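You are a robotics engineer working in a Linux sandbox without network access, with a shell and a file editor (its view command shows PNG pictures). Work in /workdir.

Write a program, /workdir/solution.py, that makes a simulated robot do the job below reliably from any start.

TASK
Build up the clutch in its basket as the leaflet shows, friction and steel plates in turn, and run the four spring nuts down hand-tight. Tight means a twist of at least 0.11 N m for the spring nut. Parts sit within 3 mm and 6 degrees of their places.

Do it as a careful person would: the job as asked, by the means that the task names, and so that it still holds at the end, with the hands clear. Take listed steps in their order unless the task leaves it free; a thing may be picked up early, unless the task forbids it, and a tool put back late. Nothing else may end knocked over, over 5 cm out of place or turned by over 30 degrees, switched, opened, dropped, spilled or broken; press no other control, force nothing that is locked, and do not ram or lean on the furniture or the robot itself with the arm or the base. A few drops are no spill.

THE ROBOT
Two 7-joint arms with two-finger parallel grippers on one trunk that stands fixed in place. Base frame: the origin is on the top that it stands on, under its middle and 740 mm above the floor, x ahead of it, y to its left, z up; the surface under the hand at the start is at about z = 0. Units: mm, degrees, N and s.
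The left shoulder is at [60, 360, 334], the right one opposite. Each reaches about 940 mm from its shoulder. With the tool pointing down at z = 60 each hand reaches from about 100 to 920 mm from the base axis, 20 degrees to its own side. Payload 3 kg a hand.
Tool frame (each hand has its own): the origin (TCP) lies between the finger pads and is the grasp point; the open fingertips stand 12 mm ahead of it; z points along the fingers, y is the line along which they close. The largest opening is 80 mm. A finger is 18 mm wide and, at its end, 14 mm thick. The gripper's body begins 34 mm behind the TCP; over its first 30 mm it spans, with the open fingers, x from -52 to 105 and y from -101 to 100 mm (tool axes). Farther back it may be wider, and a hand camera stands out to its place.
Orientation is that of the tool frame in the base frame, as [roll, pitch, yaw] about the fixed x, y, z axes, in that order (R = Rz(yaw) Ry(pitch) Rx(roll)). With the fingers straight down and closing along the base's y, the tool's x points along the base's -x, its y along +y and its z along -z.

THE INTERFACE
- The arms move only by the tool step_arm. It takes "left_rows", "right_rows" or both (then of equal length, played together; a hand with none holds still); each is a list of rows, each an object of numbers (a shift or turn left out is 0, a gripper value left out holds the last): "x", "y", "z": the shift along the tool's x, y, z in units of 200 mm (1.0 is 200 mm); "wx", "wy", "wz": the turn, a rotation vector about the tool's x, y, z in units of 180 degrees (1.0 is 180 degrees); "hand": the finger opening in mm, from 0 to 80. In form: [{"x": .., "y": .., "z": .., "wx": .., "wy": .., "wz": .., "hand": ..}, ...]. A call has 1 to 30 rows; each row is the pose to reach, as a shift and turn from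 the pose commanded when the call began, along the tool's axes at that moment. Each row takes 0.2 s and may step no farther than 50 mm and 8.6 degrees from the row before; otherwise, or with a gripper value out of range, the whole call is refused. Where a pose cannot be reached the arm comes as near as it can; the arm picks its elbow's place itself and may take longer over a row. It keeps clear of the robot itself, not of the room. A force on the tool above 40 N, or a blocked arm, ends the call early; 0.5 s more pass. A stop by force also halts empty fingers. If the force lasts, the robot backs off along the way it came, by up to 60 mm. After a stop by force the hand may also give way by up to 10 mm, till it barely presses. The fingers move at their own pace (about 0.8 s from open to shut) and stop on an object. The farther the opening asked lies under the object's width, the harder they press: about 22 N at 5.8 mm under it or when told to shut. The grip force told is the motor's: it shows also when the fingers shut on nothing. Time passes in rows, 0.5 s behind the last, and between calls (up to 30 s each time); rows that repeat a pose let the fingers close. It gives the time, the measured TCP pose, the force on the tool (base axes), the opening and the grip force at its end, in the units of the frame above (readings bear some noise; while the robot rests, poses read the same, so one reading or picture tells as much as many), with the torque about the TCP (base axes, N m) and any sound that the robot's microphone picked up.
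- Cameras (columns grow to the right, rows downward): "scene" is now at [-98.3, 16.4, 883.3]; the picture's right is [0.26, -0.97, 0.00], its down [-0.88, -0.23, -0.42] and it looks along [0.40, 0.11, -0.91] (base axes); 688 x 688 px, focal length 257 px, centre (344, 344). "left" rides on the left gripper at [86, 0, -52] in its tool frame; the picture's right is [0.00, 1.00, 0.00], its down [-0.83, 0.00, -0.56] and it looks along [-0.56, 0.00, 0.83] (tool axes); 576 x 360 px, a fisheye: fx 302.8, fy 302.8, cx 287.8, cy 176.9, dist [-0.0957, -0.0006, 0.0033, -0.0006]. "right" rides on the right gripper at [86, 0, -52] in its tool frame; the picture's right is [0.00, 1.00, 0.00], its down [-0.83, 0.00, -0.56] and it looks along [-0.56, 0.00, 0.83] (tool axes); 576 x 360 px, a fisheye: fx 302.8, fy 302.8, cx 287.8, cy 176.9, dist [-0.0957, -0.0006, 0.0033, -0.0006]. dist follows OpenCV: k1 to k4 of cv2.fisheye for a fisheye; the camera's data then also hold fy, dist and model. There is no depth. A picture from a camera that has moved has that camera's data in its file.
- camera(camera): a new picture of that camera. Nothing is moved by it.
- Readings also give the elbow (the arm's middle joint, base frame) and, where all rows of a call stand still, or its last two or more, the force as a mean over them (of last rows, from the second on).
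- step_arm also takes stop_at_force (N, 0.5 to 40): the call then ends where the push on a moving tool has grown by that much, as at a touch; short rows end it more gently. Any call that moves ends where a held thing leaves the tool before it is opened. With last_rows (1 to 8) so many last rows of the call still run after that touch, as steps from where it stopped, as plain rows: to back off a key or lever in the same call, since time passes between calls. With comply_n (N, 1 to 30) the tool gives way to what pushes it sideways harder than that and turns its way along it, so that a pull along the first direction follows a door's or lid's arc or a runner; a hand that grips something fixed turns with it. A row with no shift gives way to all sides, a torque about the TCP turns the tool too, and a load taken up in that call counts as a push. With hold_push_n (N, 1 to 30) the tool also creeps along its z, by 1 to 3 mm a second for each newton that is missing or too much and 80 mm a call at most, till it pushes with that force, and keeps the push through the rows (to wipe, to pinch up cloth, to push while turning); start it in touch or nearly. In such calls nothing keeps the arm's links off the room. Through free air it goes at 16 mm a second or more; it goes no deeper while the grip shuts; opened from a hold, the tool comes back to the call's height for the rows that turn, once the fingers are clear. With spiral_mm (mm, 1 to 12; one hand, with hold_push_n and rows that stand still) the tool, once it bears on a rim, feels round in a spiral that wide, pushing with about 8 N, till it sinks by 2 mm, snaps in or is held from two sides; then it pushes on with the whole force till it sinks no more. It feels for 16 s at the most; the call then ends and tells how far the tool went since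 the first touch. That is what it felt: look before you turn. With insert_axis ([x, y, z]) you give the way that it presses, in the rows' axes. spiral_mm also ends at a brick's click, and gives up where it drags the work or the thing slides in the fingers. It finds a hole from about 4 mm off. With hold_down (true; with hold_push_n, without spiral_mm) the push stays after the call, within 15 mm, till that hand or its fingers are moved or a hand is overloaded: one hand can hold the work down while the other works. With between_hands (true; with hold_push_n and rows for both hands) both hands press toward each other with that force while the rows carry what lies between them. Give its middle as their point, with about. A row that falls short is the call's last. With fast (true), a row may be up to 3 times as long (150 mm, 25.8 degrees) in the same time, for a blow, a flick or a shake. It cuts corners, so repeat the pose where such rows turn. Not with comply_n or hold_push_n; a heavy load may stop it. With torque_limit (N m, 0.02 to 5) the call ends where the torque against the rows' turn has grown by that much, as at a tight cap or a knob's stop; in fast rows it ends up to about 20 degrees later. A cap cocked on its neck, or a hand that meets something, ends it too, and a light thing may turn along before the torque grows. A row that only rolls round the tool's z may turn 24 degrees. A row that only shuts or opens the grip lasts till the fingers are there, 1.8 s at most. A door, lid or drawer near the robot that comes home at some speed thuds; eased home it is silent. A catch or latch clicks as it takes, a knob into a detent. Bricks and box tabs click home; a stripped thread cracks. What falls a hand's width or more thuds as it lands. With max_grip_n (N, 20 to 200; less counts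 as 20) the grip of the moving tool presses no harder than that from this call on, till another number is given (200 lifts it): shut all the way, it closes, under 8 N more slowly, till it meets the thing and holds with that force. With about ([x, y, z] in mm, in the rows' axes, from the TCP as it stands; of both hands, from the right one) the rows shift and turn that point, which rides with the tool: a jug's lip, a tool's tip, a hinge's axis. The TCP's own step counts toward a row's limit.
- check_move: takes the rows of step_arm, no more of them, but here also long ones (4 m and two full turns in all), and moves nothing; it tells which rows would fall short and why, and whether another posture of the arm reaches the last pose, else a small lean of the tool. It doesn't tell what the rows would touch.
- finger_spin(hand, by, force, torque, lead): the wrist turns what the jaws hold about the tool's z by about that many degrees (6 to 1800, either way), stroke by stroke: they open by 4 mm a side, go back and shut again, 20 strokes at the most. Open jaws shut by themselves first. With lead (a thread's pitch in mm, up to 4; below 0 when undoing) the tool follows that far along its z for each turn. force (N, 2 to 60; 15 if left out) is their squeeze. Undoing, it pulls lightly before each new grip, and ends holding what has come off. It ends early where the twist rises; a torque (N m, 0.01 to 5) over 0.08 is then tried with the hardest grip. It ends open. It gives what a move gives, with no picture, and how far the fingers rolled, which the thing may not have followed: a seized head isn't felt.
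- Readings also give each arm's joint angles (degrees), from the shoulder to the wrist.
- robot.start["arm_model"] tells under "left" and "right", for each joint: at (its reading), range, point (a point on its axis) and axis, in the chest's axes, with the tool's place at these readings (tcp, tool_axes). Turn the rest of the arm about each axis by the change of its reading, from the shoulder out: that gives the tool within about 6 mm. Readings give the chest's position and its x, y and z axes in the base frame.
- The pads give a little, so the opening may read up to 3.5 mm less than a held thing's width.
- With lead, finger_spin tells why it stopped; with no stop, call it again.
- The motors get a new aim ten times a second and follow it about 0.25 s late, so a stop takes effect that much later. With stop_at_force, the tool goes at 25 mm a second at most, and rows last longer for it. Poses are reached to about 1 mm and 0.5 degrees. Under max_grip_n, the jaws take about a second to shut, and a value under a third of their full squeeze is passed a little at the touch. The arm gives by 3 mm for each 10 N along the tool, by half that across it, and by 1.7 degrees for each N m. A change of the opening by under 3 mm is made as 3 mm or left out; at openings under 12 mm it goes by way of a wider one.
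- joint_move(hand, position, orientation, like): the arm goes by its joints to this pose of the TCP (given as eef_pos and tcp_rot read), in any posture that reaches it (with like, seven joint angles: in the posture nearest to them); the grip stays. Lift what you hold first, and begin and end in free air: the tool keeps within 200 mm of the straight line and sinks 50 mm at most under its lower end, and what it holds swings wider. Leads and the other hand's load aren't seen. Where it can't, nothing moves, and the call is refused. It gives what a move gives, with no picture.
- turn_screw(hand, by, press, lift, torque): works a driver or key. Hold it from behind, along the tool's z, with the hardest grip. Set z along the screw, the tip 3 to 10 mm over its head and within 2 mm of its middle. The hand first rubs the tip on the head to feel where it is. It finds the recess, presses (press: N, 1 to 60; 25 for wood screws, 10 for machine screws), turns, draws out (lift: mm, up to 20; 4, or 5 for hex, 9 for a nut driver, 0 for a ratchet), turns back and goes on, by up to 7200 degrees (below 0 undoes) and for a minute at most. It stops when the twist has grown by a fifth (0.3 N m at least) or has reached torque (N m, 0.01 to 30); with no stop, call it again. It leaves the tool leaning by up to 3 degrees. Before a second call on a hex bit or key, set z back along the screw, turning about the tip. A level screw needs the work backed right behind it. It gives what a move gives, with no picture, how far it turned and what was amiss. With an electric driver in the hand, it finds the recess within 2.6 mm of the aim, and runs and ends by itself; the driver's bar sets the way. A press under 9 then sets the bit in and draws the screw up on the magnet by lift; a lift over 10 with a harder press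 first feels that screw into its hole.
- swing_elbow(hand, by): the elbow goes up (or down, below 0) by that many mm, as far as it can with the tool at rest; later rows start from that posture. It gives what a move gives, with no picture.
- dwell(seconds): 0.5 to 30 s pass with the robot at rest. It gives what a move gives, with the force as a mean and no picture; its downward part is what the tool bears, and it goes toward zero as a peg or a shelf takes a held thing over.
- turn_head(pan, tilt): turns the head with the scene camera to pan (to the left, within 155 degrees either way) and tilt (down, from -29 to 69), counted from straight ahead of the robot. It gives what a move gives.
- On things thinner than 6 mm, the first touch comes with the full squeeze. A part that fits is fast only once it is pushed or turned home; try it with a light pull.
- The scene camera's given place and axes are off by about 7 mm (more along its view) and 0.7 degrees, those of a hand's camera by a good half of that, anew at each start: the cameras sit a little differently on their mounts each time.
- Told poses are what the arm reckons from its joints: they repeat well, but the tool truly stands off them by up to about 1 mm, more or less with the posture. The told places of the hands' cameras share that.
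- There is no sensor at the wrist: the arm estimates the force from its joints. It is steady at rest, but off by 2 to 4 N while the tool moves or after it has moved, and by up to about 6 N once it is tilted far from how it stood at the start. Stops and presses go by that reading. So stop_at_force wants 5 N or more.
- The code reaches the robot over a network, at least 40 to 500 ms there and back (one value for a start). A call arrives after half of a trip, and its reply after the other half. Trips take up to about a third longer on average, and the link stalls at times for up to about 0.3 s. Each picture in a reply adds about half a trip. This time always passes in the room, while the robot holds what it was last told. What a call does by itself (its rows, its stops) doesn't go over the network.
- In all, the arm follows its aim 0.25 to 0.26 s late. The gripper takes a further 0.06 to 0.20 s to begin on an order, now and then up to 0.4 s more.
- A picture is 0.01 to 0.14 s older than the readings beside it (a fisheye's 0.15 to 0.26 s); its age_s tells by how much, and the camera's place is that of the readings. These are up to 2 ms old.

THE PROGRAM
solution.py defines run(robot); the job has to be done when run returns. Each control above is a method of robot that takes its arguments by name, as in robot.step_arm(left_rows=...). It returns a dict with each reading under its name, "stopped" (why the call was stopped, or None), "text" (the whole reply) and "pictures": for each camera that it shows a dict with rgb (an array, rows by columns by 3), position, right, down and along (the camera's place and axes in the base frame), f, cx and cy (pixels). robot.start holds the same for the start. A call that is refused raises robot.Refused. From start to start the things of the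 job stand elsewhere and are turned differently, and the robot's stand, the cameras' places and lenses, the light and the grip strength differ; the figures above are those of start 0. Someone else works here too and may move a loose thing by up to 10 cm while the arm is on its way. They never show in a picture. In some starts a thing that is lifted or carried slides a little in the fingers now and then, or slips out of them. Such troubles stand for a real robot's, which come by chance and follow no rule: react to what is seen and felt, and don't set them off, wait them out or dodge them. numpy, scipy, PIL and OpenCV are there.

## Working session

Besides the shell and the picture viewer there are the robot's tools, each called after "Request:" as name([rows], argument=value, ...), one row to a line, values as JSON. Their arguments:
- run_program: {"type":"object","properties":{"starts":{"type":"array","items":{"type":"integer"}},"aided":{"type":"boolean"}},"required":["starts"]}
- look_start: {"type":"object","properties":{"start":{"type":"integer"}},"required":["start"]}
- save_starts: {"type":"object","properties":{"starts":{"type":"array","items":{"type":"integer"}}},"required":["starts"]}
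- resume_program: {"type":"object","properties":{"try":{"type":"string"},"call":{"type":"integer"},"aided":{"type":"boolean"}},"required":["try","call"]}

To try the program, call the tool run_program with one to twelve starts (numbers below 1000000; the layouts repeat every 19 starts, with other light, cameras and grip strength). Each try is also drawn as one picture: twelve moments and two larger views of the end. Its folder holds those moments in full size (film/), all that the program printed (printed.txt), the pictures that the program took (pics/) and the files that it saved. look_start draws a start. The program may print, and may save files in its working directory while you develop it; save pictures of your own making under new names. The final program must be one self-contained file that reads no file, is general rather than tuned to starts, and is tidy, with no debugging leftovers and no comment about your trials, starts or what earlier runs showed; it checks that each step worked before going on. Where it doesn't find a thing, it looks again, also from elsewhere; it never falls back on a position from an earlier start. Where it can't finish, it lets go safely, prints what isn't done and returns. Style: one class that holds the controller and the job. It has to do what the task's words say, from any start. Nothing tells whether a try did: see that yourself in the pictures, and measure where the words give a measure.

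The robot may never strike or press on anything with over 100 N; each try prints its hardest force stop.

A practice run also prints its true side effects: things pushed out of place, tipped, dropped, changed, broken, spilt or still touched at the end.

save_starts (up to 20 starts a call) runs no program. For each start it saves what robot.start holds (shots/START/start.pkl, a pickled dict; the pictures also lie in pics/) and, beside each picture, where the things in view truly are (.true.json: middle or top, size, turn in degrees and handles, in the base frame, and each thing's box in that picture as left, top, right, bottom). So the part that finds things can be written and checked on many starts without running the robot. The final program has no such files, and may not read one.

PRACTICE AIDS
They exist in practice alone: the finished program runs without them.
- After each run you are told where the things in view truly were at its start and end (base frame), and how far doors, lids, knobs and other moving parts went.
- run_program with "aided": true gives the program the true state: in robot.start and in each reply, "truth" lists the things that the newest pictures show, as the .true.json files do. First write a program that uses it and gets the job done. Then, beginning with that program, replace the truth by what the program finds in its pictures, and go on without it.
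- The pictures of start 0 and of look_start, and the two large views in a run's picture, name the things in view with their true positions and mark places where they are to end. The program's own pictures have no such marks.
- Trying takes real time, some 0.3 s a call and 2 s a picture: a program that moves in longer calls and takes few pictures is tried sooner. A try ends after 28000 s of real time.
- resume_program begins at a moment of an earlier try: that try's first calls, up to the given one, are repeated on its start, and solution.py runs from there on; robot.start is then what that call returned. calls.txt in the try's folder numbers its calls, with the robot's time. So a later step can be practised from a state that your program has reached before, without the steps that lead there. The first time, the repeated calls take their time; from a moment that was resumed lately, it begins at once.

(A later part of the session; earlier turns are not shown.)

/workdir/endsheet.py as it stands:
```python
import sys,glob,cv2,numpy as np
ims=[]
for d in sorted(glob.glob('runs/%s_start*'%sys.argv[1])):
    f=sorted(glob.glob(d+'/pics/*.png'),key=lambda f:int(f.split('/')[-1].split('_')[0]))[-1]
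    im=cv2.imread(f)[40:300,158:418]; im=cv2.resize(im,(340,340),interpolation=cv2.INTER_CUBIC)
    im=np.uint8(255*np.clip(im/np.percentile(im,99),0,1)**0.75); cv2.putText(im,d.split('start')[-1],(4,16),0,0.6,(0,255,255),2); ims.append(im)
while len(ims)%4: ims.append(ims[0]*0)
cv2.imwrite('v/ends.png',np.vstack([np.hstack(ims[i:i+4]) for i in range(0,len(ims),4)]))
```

Request:
run_program(starts=[144,145,146,147,148,149,150,151,152,153])

```text
start 144: the program ran to its end; ended at 2021 s after 605 calls; force stops 0; side effects: none; picture: runs/052_start144/film.png
truly, at the start (base frame, mm): thrust washer middle [340.0, 5.0, 18.0], turned -90.0 degrees; clutch hub middle [256.0, 296.0, 39.0], turned 45.0 degrees; friction plate middle [460.0, 450.0, 18.0], turned -90.0 degrees; steel plate middle [460.0, -30.0, 17.0], turned -90.0 degrees; friction plate middle [460.0, 290.0, 18.0], turned -90.0 degrees; steel plate middle [460.0, -190.0, 17.0], turned -90.0 degrees; friction plate middle [460.0, 130.0, 18.0], turned -90.0 degrees; pressure plate middle [252.0, 491.0, 17.0], turned 149.0 degrees; lifter plate middle [260.0, -5.0, 14.0], turned -90.0 degrees; clutch spring middle [247.0, -130.0, 21.0], turned 149.0 degrees; clutch spring middle [214.0, -315.0, 9.0], turned 1.0 degrees; clutch spring middle [179.0, -174.0, 9.0], turned -90.0 degrees; clutch spring middle [258.0, -306.0, 12.0], turned -140.0 degrees; release bearing middle [351.0, -127.0, 14.0], turned 149.0 degrees; push pin middle [353.0, -71.0, 18.0], turned 178.0 degrees; spring nut middle [304.0, -307.0, 8.0], turned -179.0 degrees
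truly, at the end (base frame, mm): friction plate middle [282.0, 130.0, 61.0], turned -91.0 degrees; friction plate middle [282.0, 131.0, 56.0], turned -90.0 degrees; friction plate middle [282.0, 130.0, 51.0], turned -91.0 degrees; pressure plate middle [282.0, 131.0, 70.0], turned 89.0 degrees; lifter plate middle [281.0, 131.0, 95.0], turned -2.0 degrees; clutch spring middle [300.0, 148.0, 78.0], turned -150.0 degrees; clutch spring middle [264.0, 149.0, 78.0], turned -150.0 degrees; release bearing middle [282.0, 131.0, 100.0], turned 148.0 degrees; push pin middle [282.0, 132.0, 105.0], turned -166.0 degrees; spring nut middle [300.0, 111.0, 102.0], turned -40.0 degrees; spring nut middle [263.0, 113.0, 102.0], turned 67.0 degrees; spring nut middle [301.0, 148.0, 102.0], turned -84.0 degrees; spring nut middle [265.0, 149.0, 102.0], turned 12.0 degrees; folded work t-shirt middle [554.0, -639.0, 29.0], turned -89.0 degrees; folded work t-shirt middle [571.0, -634.0, 9.0], turned -91.0 degrees; orange work t-shirt middle [182.0, -643.0, 48.0], its own corners (two of the hem, then the upper outer ends) [[182.0, -515.0, 14.0], [207.0, -651.0, 6.0], [60.0, -540.0, 5.0], [247.0, -564.0, 5.0]], the middle of its top edge [153.0, -772.0, 9.0], 13% lying open
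The clutch is built up and its nuts are tight.

start 145: the program ran to its end; ended at 1782 s after 540 calls; force stops 0; side effects: none; picture: runs/052_start145/film.png
truly, at the start (base frame, mm): thrust washer middle [340.0, 5.0, 18.0], turned -90.0 degrees; clutch hub middle [236.0, 336.0, 39.0], turned 100.0 degrees; friction plate middle [460.0, 450.0, 18.0], turned -90.0 degrees; steel plate middle [460.0, -30.0, 17.0], turned -90.0 degrees; friction plate middle [460.0, 290.0, 18.0], turned -90.0 degrees; steel plate middle [460.0, -190.0, 17.0], turned -90.0 degrees; friction plate middle [460.0, 130.0, 18.0], turned -90.0 degrees; pressure plate middle [222.0, 516.0, 17.0], turned 52.0 degrees; lifter plate middle [260.0, -5.0, 14.0], turned -90.0 degrees; clutch spring middle [274.0, -112.0, 21.0], turned -90.0 degrees; clutch spring middle [269.0, -168.0, 21.0], turned 135.0 degrees; clutch spring middle [159.0, -224.0, 12.0], turned 114.0 degrees; clutch spring middle [55.0, -239.0, 12.0], turned 168.0 degrees; release bearing middle [372.0, -113.0, 14.0], turned 171.0 degrees; push pin middle [336.0, -64.0, 18.0], turned 45.0 degrees; spring nut middle [316.0, -199.0, 17.0], turned -122.0 degrees
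truly, at the end (base frame, mm): clutch hub middle [282.0, 130.0, 75.0], turned 89.0 degrees; friction plate middle [282.0, 131.0, 61.0], turned -90.0 degrees; steel plate middle [282.0, 130.0, 54.0], turned -90.0 degrees; friction plate middle [282.0, 130.0, 56.0], turned -90.0 degrees; steel plate middle [282.0, 131.0, 58.0], turned -89.0 degrees; friction plate middle [282.0, 130.0, 51.0], turned -90.0 degrees; pressure plate middle [282.0, 131.0, 70.0], turned 0.0 degrees; lifter plate middle [281.0, 131.0, 95.0], turned -1.0 degrees; release bearing middle [282.0, 131.0, 100.0], turned -174.0 degrees; push pin middle [282.0, 131.0, 105.0], turned 58.0 degrees; spring nut middle [264.0, 112.0, 102.0], turned -91.0 degrees; spring nut middle [264.0, 149.0, 102.0], turned 179.0 degrees; spring nut middle [301.0, 149.0, 102.0], turned -1.0 degrees; spring nut middle [301.0, 112.0, 102.0], turned 4.0 degrees; folded work t-shirt middle [554.0, -639.0, 29.0], turned -89.0 degrees; folded work t-shirt middle [571.0, -634.0, 9.0], turned -91.0 degrees
The clutch is built up and its nuts are tight.

start 146: the program ran to its end; ended at 1930 s after 544 calls; force stops 0; side effects: none; picture: runs/052_start146/film.png
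truly, at the start (base frame, mm): thrust washer middle [340.0, 5.0, 18.0], turned -90.0 degrees; clutch hub middle [282.0, 295.0, 39.0], turned -90.0 degrees; friction plate middle [460.0, 450.0, 18.0], turned -90.0 degrees; steel plate middle [460.0, -30.0, 17.0], turned -90.0 degrees; friction plate middle [460.0, 290.0, 18.0], turned -90.0 degrees; steel plate middle [460.0, -190.0, 17.0], turned -90.0 degrees; friction plate middle [460.0, 130.0, 18.0], turned -90.0 degrees; pressure plate middle [226.0, 439.0, 17.0], turned -26.0 degrees; lifter plate middle [260.0, -5.0, 14.0], turned -90.0 degrees; clutch spring middle [302.0, -105.0, 21.0], turned 54.0 degrees; clutch spring middle [238.0, -263.0, 21.0], turned -142.0 degrees; clutch spring middle [142.0, -275.0, 12.0], turned -77.0 degrees; clutch spring middle [231.0, -106.0, 21.0], turned 119.0 degrees; release bearing middle [348.0, -68.0, 14.0], turned -91.0 degrees; push pin middle [351.0, -174.0, 18.0], turned 52.0 degrees; spring nut middle [310.0, -310.0, 8.0], turned 92.0 degrees
truly, at the end (base frame, mm): clutch hub middle [283.0, 131.0, 75.0], turned -90.0 degrees; friction plate middle [282.0, 131.0, 61.0], turned -90.0 degrees; friction plate middle [282.0, 131.0, 56.0], turned -90.0 degrees; friction plate middle [283.0, 130.0, 51.0], turned -90.0 degrees; pressure plate middle [283.0, 130.0, 70.0], turned -91.0 degrees; lifter plate middle [282.0, 132.0, 95.0], turned 90.0 degrees; clutch spring middle [264.0, 150.0, 78.0], turned 116.0 degrees; clutch spring middle [301.0, 113.0, 78.0], turned -5.0 degrees; clutch spring middle [301.0, 150.0, 78.0], turned 177.0 degrees; release bearing middle [282.0, 132.0, 100.0], turned -75.0 degrees; push pin middle [282.0, 132.0, 105.0], turned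 55.0 degrees; spring nut middle [301.0, 112.0, 102.0], turned 120.0 degrees; spring nut middle [264.0, 149.0, 102.0], turned 92.0 degrees; spring nut middle [301.0, 149.0, 102.0], turned 122.0 degrees; spring nut middle [264.0, 112.0, 102.0], turned -10.0 degrees; folded work t-shirt middle [554.0, -639.0, 29.0], turned -89.0 degrees
The clutch is built up and its nuts are tight.

start 147: the program ran to its end; ended at 1969 s after 547 calls; force stops 0; side effects: none; picture: runs/052_start147/film.png
truly, at the start (base frame, mm): thrust washer middle [340.0, 5.0, 18.0], turned -90.0 degrees; clutch hub middle [225.0, 314.0, 39.0], turned 108.0 degrees; friction plate middle [460.0, 450.0, 18.0], turned -90.0 degrees; steel plate middle [460.0, -30.0, 17.0], turned -90.0 degrees; friction plate middle [460.0, 290.0, 18.0], turned -90.0 degrees; steel plate middle [460.0, -190.0, 17.0], turned -90.0 degrees; friction plate middle [460.0, 130.0, 18.0], turned -90.0 degrees; pressure plate middle [286.0, 525.0, 17.0], turned -34.0 degrees; lifter plate middle [260.0, -5.0, 14.0], turned -90.0 degrees; clutch spring middle [110.0, -107.0, 12.0], turned 161.0 degrees; clutch spring middle [164.0, -121.0, 12.0], turned -46.0 degrees; clutch spring middle [255.0, -280.0, 21.0], turned -106.0 degrees; clutch spring middle [161.0, -169.0, 12.0], turned -135.0 degrees; release bearing middle [323.0, -88.0, 14.0], turned 164.0 degrees; push pin middle [334.0, -205.0, 18.0], turned 95.0 degrees; spring nut middle [250.0, -173.0, 17.0], turned 126.0 degrees
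truly, at the end (base frame, mm): clutch hub middle [282.0, 130.0, 75.0], turned 90.0 degrees; friction plate middle [282.0, 130.0, 61.0], turned -90.0 degrees; friction plate middle [282.0, 130.0, 56.0], turned -90.0 degrees; friction plate middle [282.0, 130.0, 51.0], turned -90.0 degrees; pressure plate middle [282.0, 131.0, 70.0], turned -90.0 degrees; lifter plate middle [282.0, 131.0, 95.0], turned 0.0 degrees; clutch spring middle [300.0, 112.0, 78.0], turned -152.0 degrees; clutch spring middle [263.0, 149.0, 78.0], turned 0.0 degrees; clutch spring middle [300.0, 149.0, 78.0], turned -46.0 degrees; release bearing middle [281.0, 131.0, 100.0], turned -142.0 degrees; push pin middle [281.0, 131.0, 105.0], turned 106.0 degrees; spring nut middle [300.0, 149.0, 102.0], turned 128.0 degrees; spring nut middle [264.0, 112.0, 102.0], turned -57.0 degrees; spring nut middle [300.0, 112.0, 102.0], turned -139.0 degrees; spring nut middle [264.0, 149.0, 102.0], turned 55.0 degrees; folded work t-shirt middle [554.0, -639.0, 29.0], turned -89.0 degrees
The clutch is built up and its nuts are tight.

start 148: the program ran to its end; ended at 1808 s after 502 calls; force stops 0; side effects: none; picture: runs/052_start148/film.png
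truly, at the start (base frame, mm): thrust washer middle [340.0, 5.0, 18.0], turned -90.0 degrees; clutch hub middle [282.0, 295.0, 39.0], turned -90.0 degrees; friction plate middle [460.0, 450.0, 18.0], turned -90.0 degrees; steel plate middle [460.0, -30.0, 17.0], turned -90.0 degrees; friction plate middle [460.0, 290.0, 18.0], turned -90.0 degrees; steel plate middle [460.0, -190.0, 17.0], turned -90.0 degrees; friction plate middle [460.0, 130.0, 18.0], turned -90.0 degrees; pressure plate middle [279.0, 496.0, 17.0], turned 72.0 degrees; lifter plate middle [260.0, -5.0, 14.0], turned -90.0 degrees; clutch spring middle [278.0, -211.0, 21.0], turned -175.0 degrees; clutch spring middle [269.0, -272.0, 21.0], turned 79.0 degrees; clutch spring middle [93.0, -166.0, 12.0], turned 145.0 degrees; clutch spring middle [228.0, -286.0, 21.0], turned -22.0 degrees; release bearing middle [355.0, -105.0, 14.0], turned -90.0 degrees; push pin middle [335.0, -210.0, 18.0], turned -31.0 degrees; spring nut middle [54.0, -236.0, 8.0], turned -89.0 degrees
truly, at the end (base frame, mm): clutch hub middle [283.0, 131.0, 75.0], turned -91.0 degrees; friction plate middle [282.0, 131.0, 61.0], turned -89.0 degrees; friction plate middle [282.0, 131.0, 56.0], turned -89.0 degrees; friction plate middle [282.0, 130.0, 51.0], turned -90.0 degrees; pressure plate middle [283.0, 131.0, 70.0], turned 89.0 degrees; lifter plate middle [281.0, 131.0, 95.0], turned -1.0 degrees; clutch spring middle [301.0, 149.0, 78.0], turned -117.0 degrees; clutch spring middle [263.0, 113.0, 78.0], turned 139.0 degrees; clutch spring middle [265.0, 149.0, 78.0], turned -125.0 degrees; clutch spring middle [300.0, 112.0, 78.0], turned 53.0 degrees; release bearing middle [282.0, 131.0, 100.0], turned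 -74.0 degrees; push pin middle [281.0, 132.0, 105.0], turned -16.0 degrees; spring nut middle [301.0, 112.0, 102.0], turned -64.0 degrees; spring nut middle [301.0, 149.0, 102.0], turned -48.0 degrees; spring nut middle [264.0, 112.0, 102.0], turned 43.0 degrees; spring nut middle [264.0, 149.0, 102.0], turned 38.0 degrees
The clutch is built up and its nuts are tight.

start 149: the program ran to its end; ended at 2095 s after 537 calls; force stops 0; side effects: none; picture: runs/052_start149/film.png
truly, at the start (base frame, mm): thrust washer middle [340.0, 5.0, 18.0], turned -90.0 degrees; clutch hub middle [275.0, 283.0, 39.0], turned 17.0 degrees; friction plate middle [460.0, 450.0, 18.0], turned -90.0 degrees; steel plate middle [460.0, -30.0, 17.0], turned -90.0 degrees; friction plate middle [460.0, 290.0, 18.0], turned -90.0 degrees; steel plate middle [460.0, -190.0, 17.0], turned -90.0 degrees; friction plate middle [460.0, 130.0, 18.0], turned -90.0 degrees; pressure plate middle [207.0, 433.0, 17.0], turned 100.0 degrees; lifter plate middle [260.0, -5.0, 14.0], turned -90.0 degrees; clutch spring middle [203.0, -149.0, 21.0], turned 98.0 degrees; clutch spring middle [130.0, -223.0, 12.0], turned 32.0 degrees; clutch spring middle [144.0, -268.0, 12.0], turned 144.0 degrees; clutch spring middle [261.0, -226.0, 21.0], turned 71.0 degrees; release bearing middle [339.0, -40.0, 14.0], turned 92.0 degrees; push pin middle [352.0, -114.0, 18.0], turned 163.0 degrees; spring nut middle [283.0, -98.0, 17.0], turned 163.0 degrees
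truly, at the end (base frame, mm): friction plate middle [282.0, 130.0, 61.0], turned -90.0 degrees; friction plate middle [282.0, 130.0, 56.0], turned -90.0 degrees; friction plate middle [282.0, 130.0, 51.0], turned -90.0 degrees; pressure plate middle [282.0, 130.0, 70.0], turned 90.0 degrees; lifter plate middle [282.0, 131.0, 95.0], turned -1.0 degrees; release bearing middle [282.0, 132.0, 100.0], turned 91.0 degrees; push pin middle [281.0, 132.0, 105.0], turned 178.0 degrees; spring nut middle [301.0, 148.0, 102.0], turned 178.0 degrees; spring nut middle [300.0, 111.0, 102.0], turned 126.0 degrees; spring nut middle [263.0, 112.0, 102.0], turned -93.0 degrees; spring nut middle [264.0, 149.0, 102.0], turned 151.0 degrees; folded work t-shirt middle [554.0, -639.0, 29.0], turned -89.0 degrees; folded work t-shirt middle [571.0, -634.0, 9.0], turned -91.0 degrees; orange work t-shirt middle [182.0, -643.0, 48.0], its own corners (two of the hem, then the upper outer ends) [[182.0, -515.0, 14.0], [207.0, -651.0, 6.0], [60.0, -540.0, 5.0], [247.0, -564.0, 5.0]], the middle of its top edge [153.0, -772.0, 9.0], 13% lying open
The clutch is built up and its nuts are tight.

start 150: the program ran to its end; ended at 1986 s after 643 calls; force stops 0; side effects: none; picture: runs/052_start150/film.png
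truly, at the start (base frame, mm): thrust washer middle [340.0, 5.0, 18.0], turned -90.0 degrees; clutch hub middle [282.0, 295.0, 39.0], turned -90.0 degrees; friction plate middle [460.0, 450.0, 18.0], turned -90.0 degrees; steel plate middle [460.0, -30.0, 17.0], turned -90.0 degrees; friction plate middle [460.0, 290.0, 18.0], turned -90.0 degrees; steel plate middle [460.0, -190.0, 17.0], turned -90.0 degrees; friction plate middle [460.0, 130.0, 18.0], turned -90.0 degrees; pressure plate middle [226.0, 464.0, 17.0], turned 10.0 degrees; lifter plate middle [260.0, -5.0, 14.0], turned -90.0 degrees; clutch spring middle [223.0, -209.0, 21.0], turned -59.0 degrees; clutch spring middle [164.0, -222.0, 12.0], turned 166.0 degrees; clutch spring middle [224.0, -311.0, 9.0], turned 0.0 degrees; clutch spring middle [291.0, -312.0, 9.0], turned 1.0 degrees; release bearing middle [373.0, -135.0, 14.0], turned 44.0 degrees; push pin middle [364.0, -229.0, 18.0], turned -79.0 degrees; spring nut middle [237.0, -153.0, 17.0], turned -9.0 degrees
truly, at the end (base frame, mm): clutch hub middle [282.0, 130.0, 75.0], turned -90.0 degrees; friction plate middle [282.0, 130.0, 61.0], turned -89.0 degrees; friction plate middle [282.0, 130.0, 56.0], turned -89.0 degrees; friction plate middle [282.0, 130.0, 51.0], turned -89.0 degrees; pressure plate middle [282.0, 130.0, 70.0], turned 1.0 degrees; lifter plate middle [281.0, 131.0, 95.0], turned 0.0 degrees; clutch spring middle [299.0, 149.0, 78.0], turned 2.0 degrees; clutch spring middle [300.0, 112.0, 78.0], turned 163.0 degrees; clutch spring middle [263.0, 149.0, 78.0], turned 118.0 degrees; release bearing middle [281.0, 131.0, 100.0], turned 60.0 degrees; push pin middle [281.0, 131.0, 105.0], turned -63.0 degrees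; spring nut middle [300.0, 149.0, 102.0], turned -16.0 degrees; spring nut middle [264.0, 112.0, 102.0], turned 13.0 degrees; spring nut middle [264.0, 148.0, 102.0], turned 36.0 degrees; spring nut middle [300.0, 112.0, 102.0], turned -97.0 degrees; folded work t-shirt middle [554.0, -639.0, 29.0], turned -89.0 degrees
The clutch is built up and its nuts are tight.

start 151: the program ran to its end; ended at 2640 s after 688 calls; force stops 0; side effects: none; picture: runs/052_start151/film.png
truly, at the start (base frame, mm): thrust washer middle [290.0, 5.0, 18.0], turned -90.0 degrees; clutch hub middle [203.0, 310.0, 39.0], turned -114.0 degrees; friction plate middle [410.0, 450.0, 18.0], turned -90.0 degrees; steel plate middle [410.0, -30.0, 17.0], turned -90.0 degrees; friction plate middle [410.0, 290.0, 18.0], turned -90.0 degrees; steel plate middle [410.0, -190.0, 17.0], turned -90.0 degrees; friction plate middle [410.0, 130.0, 18.0], turned -90.0 degrees; pressure plate middle [217.0, 504.0, 17.0], turned 5.0 degrees; lifter plate middle [210.0, -5.0, 14.0], turned -90.0 degrees; clutch spring middle [237.0, -111.0, 21.0], turned 75.0 degrees; clutch spring middle [131.0, -109.0, 9.0], turned 89.0 degrees; clutch spring middle [55.0, -234.0, 12.0], turned -93.0 degrees; clutch spring middle [247.0, -317.0, 9.0], turned 2.0 degrees; release bearing middle [308.0, -49.0, 14.0], turned 125.0 degrees; push pin middle [285.0, -225.0, 18.0], turned -47.0 degrees; spring nut middle [124.0, -238.0, 8.0], turned -152.0 degrees
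truly, at the end (base frame, mm): friction plate middle [232.0, 130.0, 61.0], turned -90.0 degrees; friction plate middle [232.0, 130.0, 51.0], turned -90.0 degrees; pressure plate middle [232.0, 129.0, 70.0], turned -1.0 degrees; lifter plate middle [232.0, 130.0, 95.0], turned -2.0 degrees; release bearing middle [232.0, 131.0, 100.0], turned 122.0 degrees; spring nut middle [250.0, 111.0, 102.0], turned -97.0 degrees; folded work t-shirt middle [504.0, -639.0, 29.0], turned -89.0 degrees; folded work t-shirt middle [521.0, -634.0, 9.0], turned -91.0 degrees
The clutch is built up and its nuts are tight.

start 152: the program ran to its end; ended at 1891 s after 550 calls; force stops 0; side effects: none; picture: runs/052_start152/film.png
truly, at the start (base frame, mm): thrust washer middle [340.0, 5.0, 18.0], turned -90.0 degrees; clutch hub middle [282.0, 323.0, 39.0], turned 170.0 degrees; friction plate middle [460.0, 450.0, 18.0], turned -90.0 degrees; steel plate middle [460.0, -30.0, 17.0], turned -90.0 degrees; friction plate middle [460.0, 290.0, 18.0], turned -90.0 degrees; steel plate middle [460.0, -190.0, 17.0], turned -90.0 degrees; friction plate middle [460.0, 130.0, 18.0], turned -90.0 degrees; pressure plate middle [318.0, 498.0, 17.0], turned 87.0 degrees; lifter plate middle [260.0, -5.0, 14.0], turned -90.0 degrees; clutch spring middle [203.0, -92.0, 21.0], turned -116.0 degrees; clutch spring middle [102.0, -231.0, 12.0], turned -36.0 degrees; clutch spring middle [178.0, -234.0, 9.0], turned 90.0 degrees; clutch spring middle [105.0, -126.0, 12.0], turned -68.0 degrees; release bearing middle [321.0, -99.0, 14.0], turned -180.0 degrees; push pin middle [352.0, -55.0, 18.0], turned -16.0 degrees; spring nut middle [309.0, -243.0, 17.0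], turned -23.0 degrees
truly, at the end (base frame, mm): friction plate middle [282.0, 130.0, 61.0], turned -90.0 degrees; friction plate middle [282.0, 130.0, 56.0], turned -90.0 degrees; friction plate middle [282.0, 130.0, 51.0], turned -90.0 degrees; pressure plate middle [282.0, 130.0, 70.0], turned 0.0 degrees; lifter plate middle [281.0, 130.0, 95.0], turned -1.0 degrees; clutch spring middle [264.0, 149.0, 78.0], turned 9.0 degrees; clutch spring middle [300.0, 148.0, 78.0], turned -9.0 degrees; release bearing middle [281.0, 130.0, 100.0], turned 164.0 degrees; push pin middle [282.0, 130.0, 105.0], turned -1.0 degrees; spring nut middle [301.0, 148.0, 102.0], turned 41.0 degrees; spring nut middle [264.0, 112.0, 102.0], turned 176.0 degrees; spring nut middle [264.0, 149.0, 102.0], turned -121.0 degrees; spring nut middle [300.0, 111.0, 102.0], turned -16.0 degrees; folded work t-shirt middle [554.0, -639.0, 29.0], turned -89.0 degrees; folded work t-shirt middle [571.0, -634.0, 9.0], turned -91.0 degrees; orange work t-shirt middle [182.0, -643.0, 48.0], its own corners (two of the hem, then the upper outer ends) [[181.0, -515.0, 14.0], [207.0, -651.0, 6.0], [60.0, -540.0, 5.0], [247.0, -564.0, 5.0]], the middle of its top edge [153.0, -772.0, 9.0], 13% lying open
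The clutch is built up and its nuts are tight.

start 153: the program ran to its end; ended at 1805 s after 544 calls; force stops 0; side effects: none; picture: runs/052_start153/film.png
truly, at the start (base frame, mm): thrust washer middle [340.0, 5.0, 18.0], turned -90.0 degrees; clutch hub middle [243.0, 290.0, 39.0], turned 180.0 degrees; friction plate middle [460.0, 450.0, 18.0], turned -90.0 degrees; steel plate middle [460.0, -30.0, 17.0], turned -90.0 degrees; friction plate middle [460.0, 290.0, 18.0], turned -90.0 degrees; steel plate middle [460.0, -190.0, 17.0], turned -90.0 degrees; friction plate middle [460.0, 130.0, 18.0], turned -90.0 degrees; pressure plate middle [277.0, 512.0, 17.0], turned 95.0 degrees; lifter plate middle [260.0, -5.0, 14.0], turned -90.0 degrees; clutch spring middle [286.0, -305.0, 12.0], turned 36.0 degrees; clutch spring middle [207.0, -145.0, 21.0], turned 162.0 degrees; clutch spring middle [269.0, -207.0, 21.0], turned -47.0 degrees; clutch spring middle [316.0, -125.0, 21.0], turned -178.0 degrees; release bearing middle [355.0, -105.0, 14.0], turned -90.0 degrees; push pin middle [367.0, -164.0, 18.0], turned 18.0 degrees; spring nut middle [276.0, -163.0, 17.0], turned -52.0 degrees
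truly, at the end (base frame, mm): clutch hub middle [282.0, 130.0, 75.0], turned 180.0 degrees; friction plate middle [282.0, 130.0, 61.0], turned -90.0 degrees; steel plate middle [282.0, 130.0, 54.0], turned -89.0 degrees; friction plate middle [282.0, 130.0, 56.0], turned -90.0 degrees; steel plate middle [282.0, 130.0, 58.0], turned -90.0 degrees; friction plate middle [282.0, 130.0, 51.0], turned -90.0 degrees; pressure plate middle [283.0, 130.0, 70.0], turned 90.0 degrees; lifter plate middle [281.0, 130.0, 95.0], turned 0.0 degrees; clutch spring middle [300.0, 112.0, 78.0], turned -138.0 degrees; release bearing middle [282.0, 130.0, 100.0], turned -74.0 degrees; push pin middle [282.0, 131.0, 105.0], turned 12.0 degrees; spring nut middle [264.0, 112.0, 102.0], turned -47.0 degrees; spring nut middle [301.0, 148.0, 102.0], turned -92.0 degrees; spring nut middle [264.0, 148.0, 102.0], turned -55.0 degrees; spring nut middle [301.0, 111.0, 102.0], turned -37.0 degrees; folded work t-shirt middle [554.0, -639.0, 29.0], turned -89.0 degrees
The clutch is built up and its nuts are tight.
```

```bash
cd /workdir; cmp solution.py sol_052.py && echo same; timeout 20 python3 endsheet.py 052
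```

```text
same
```

View /workdir/v/ends.png

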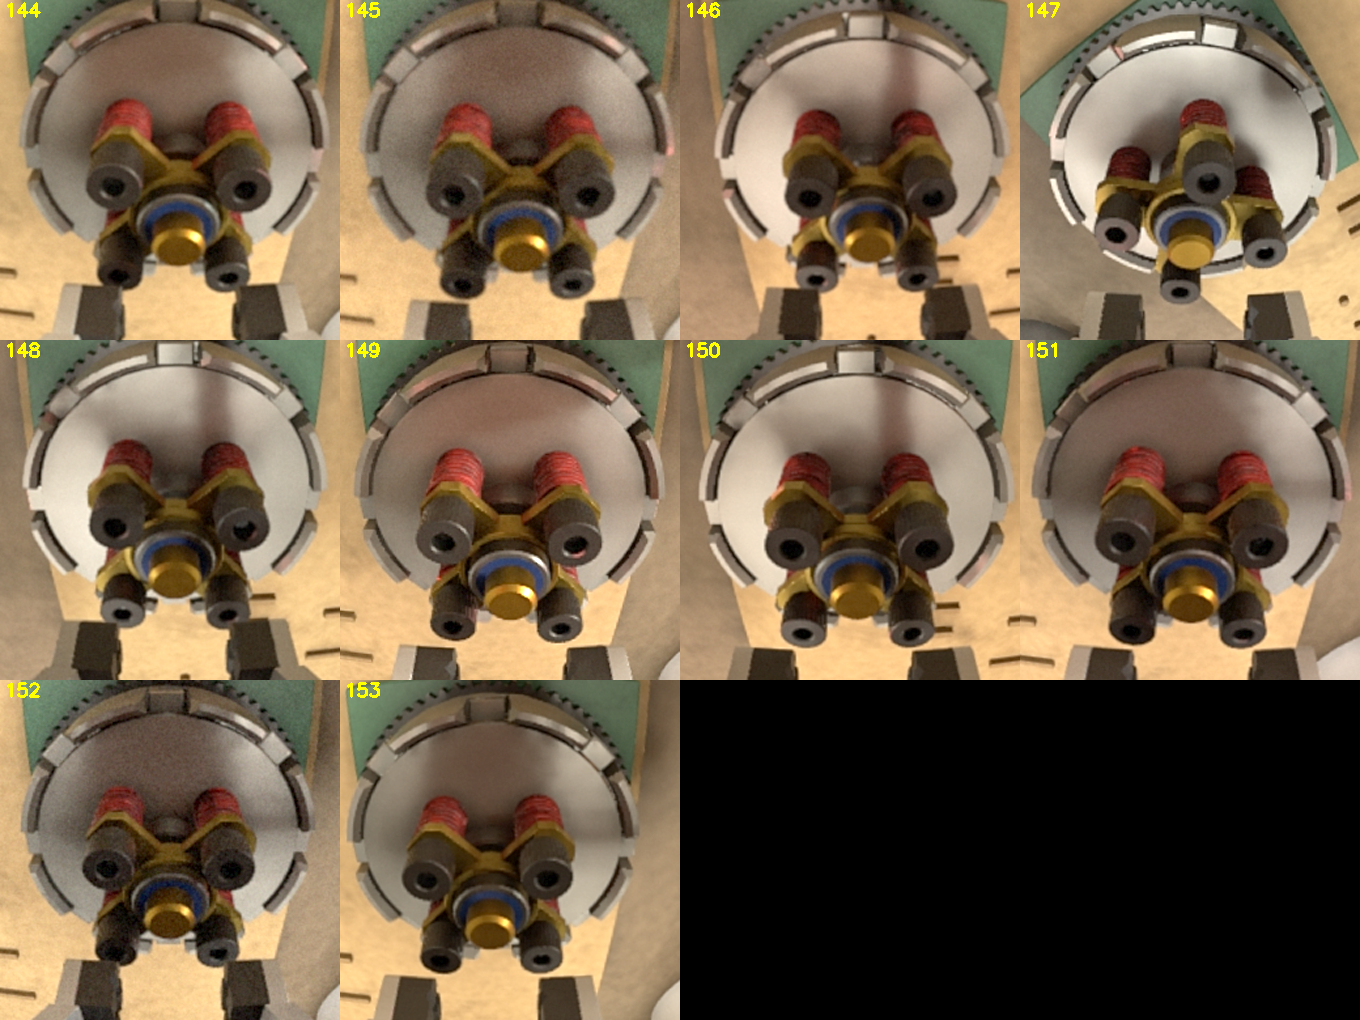

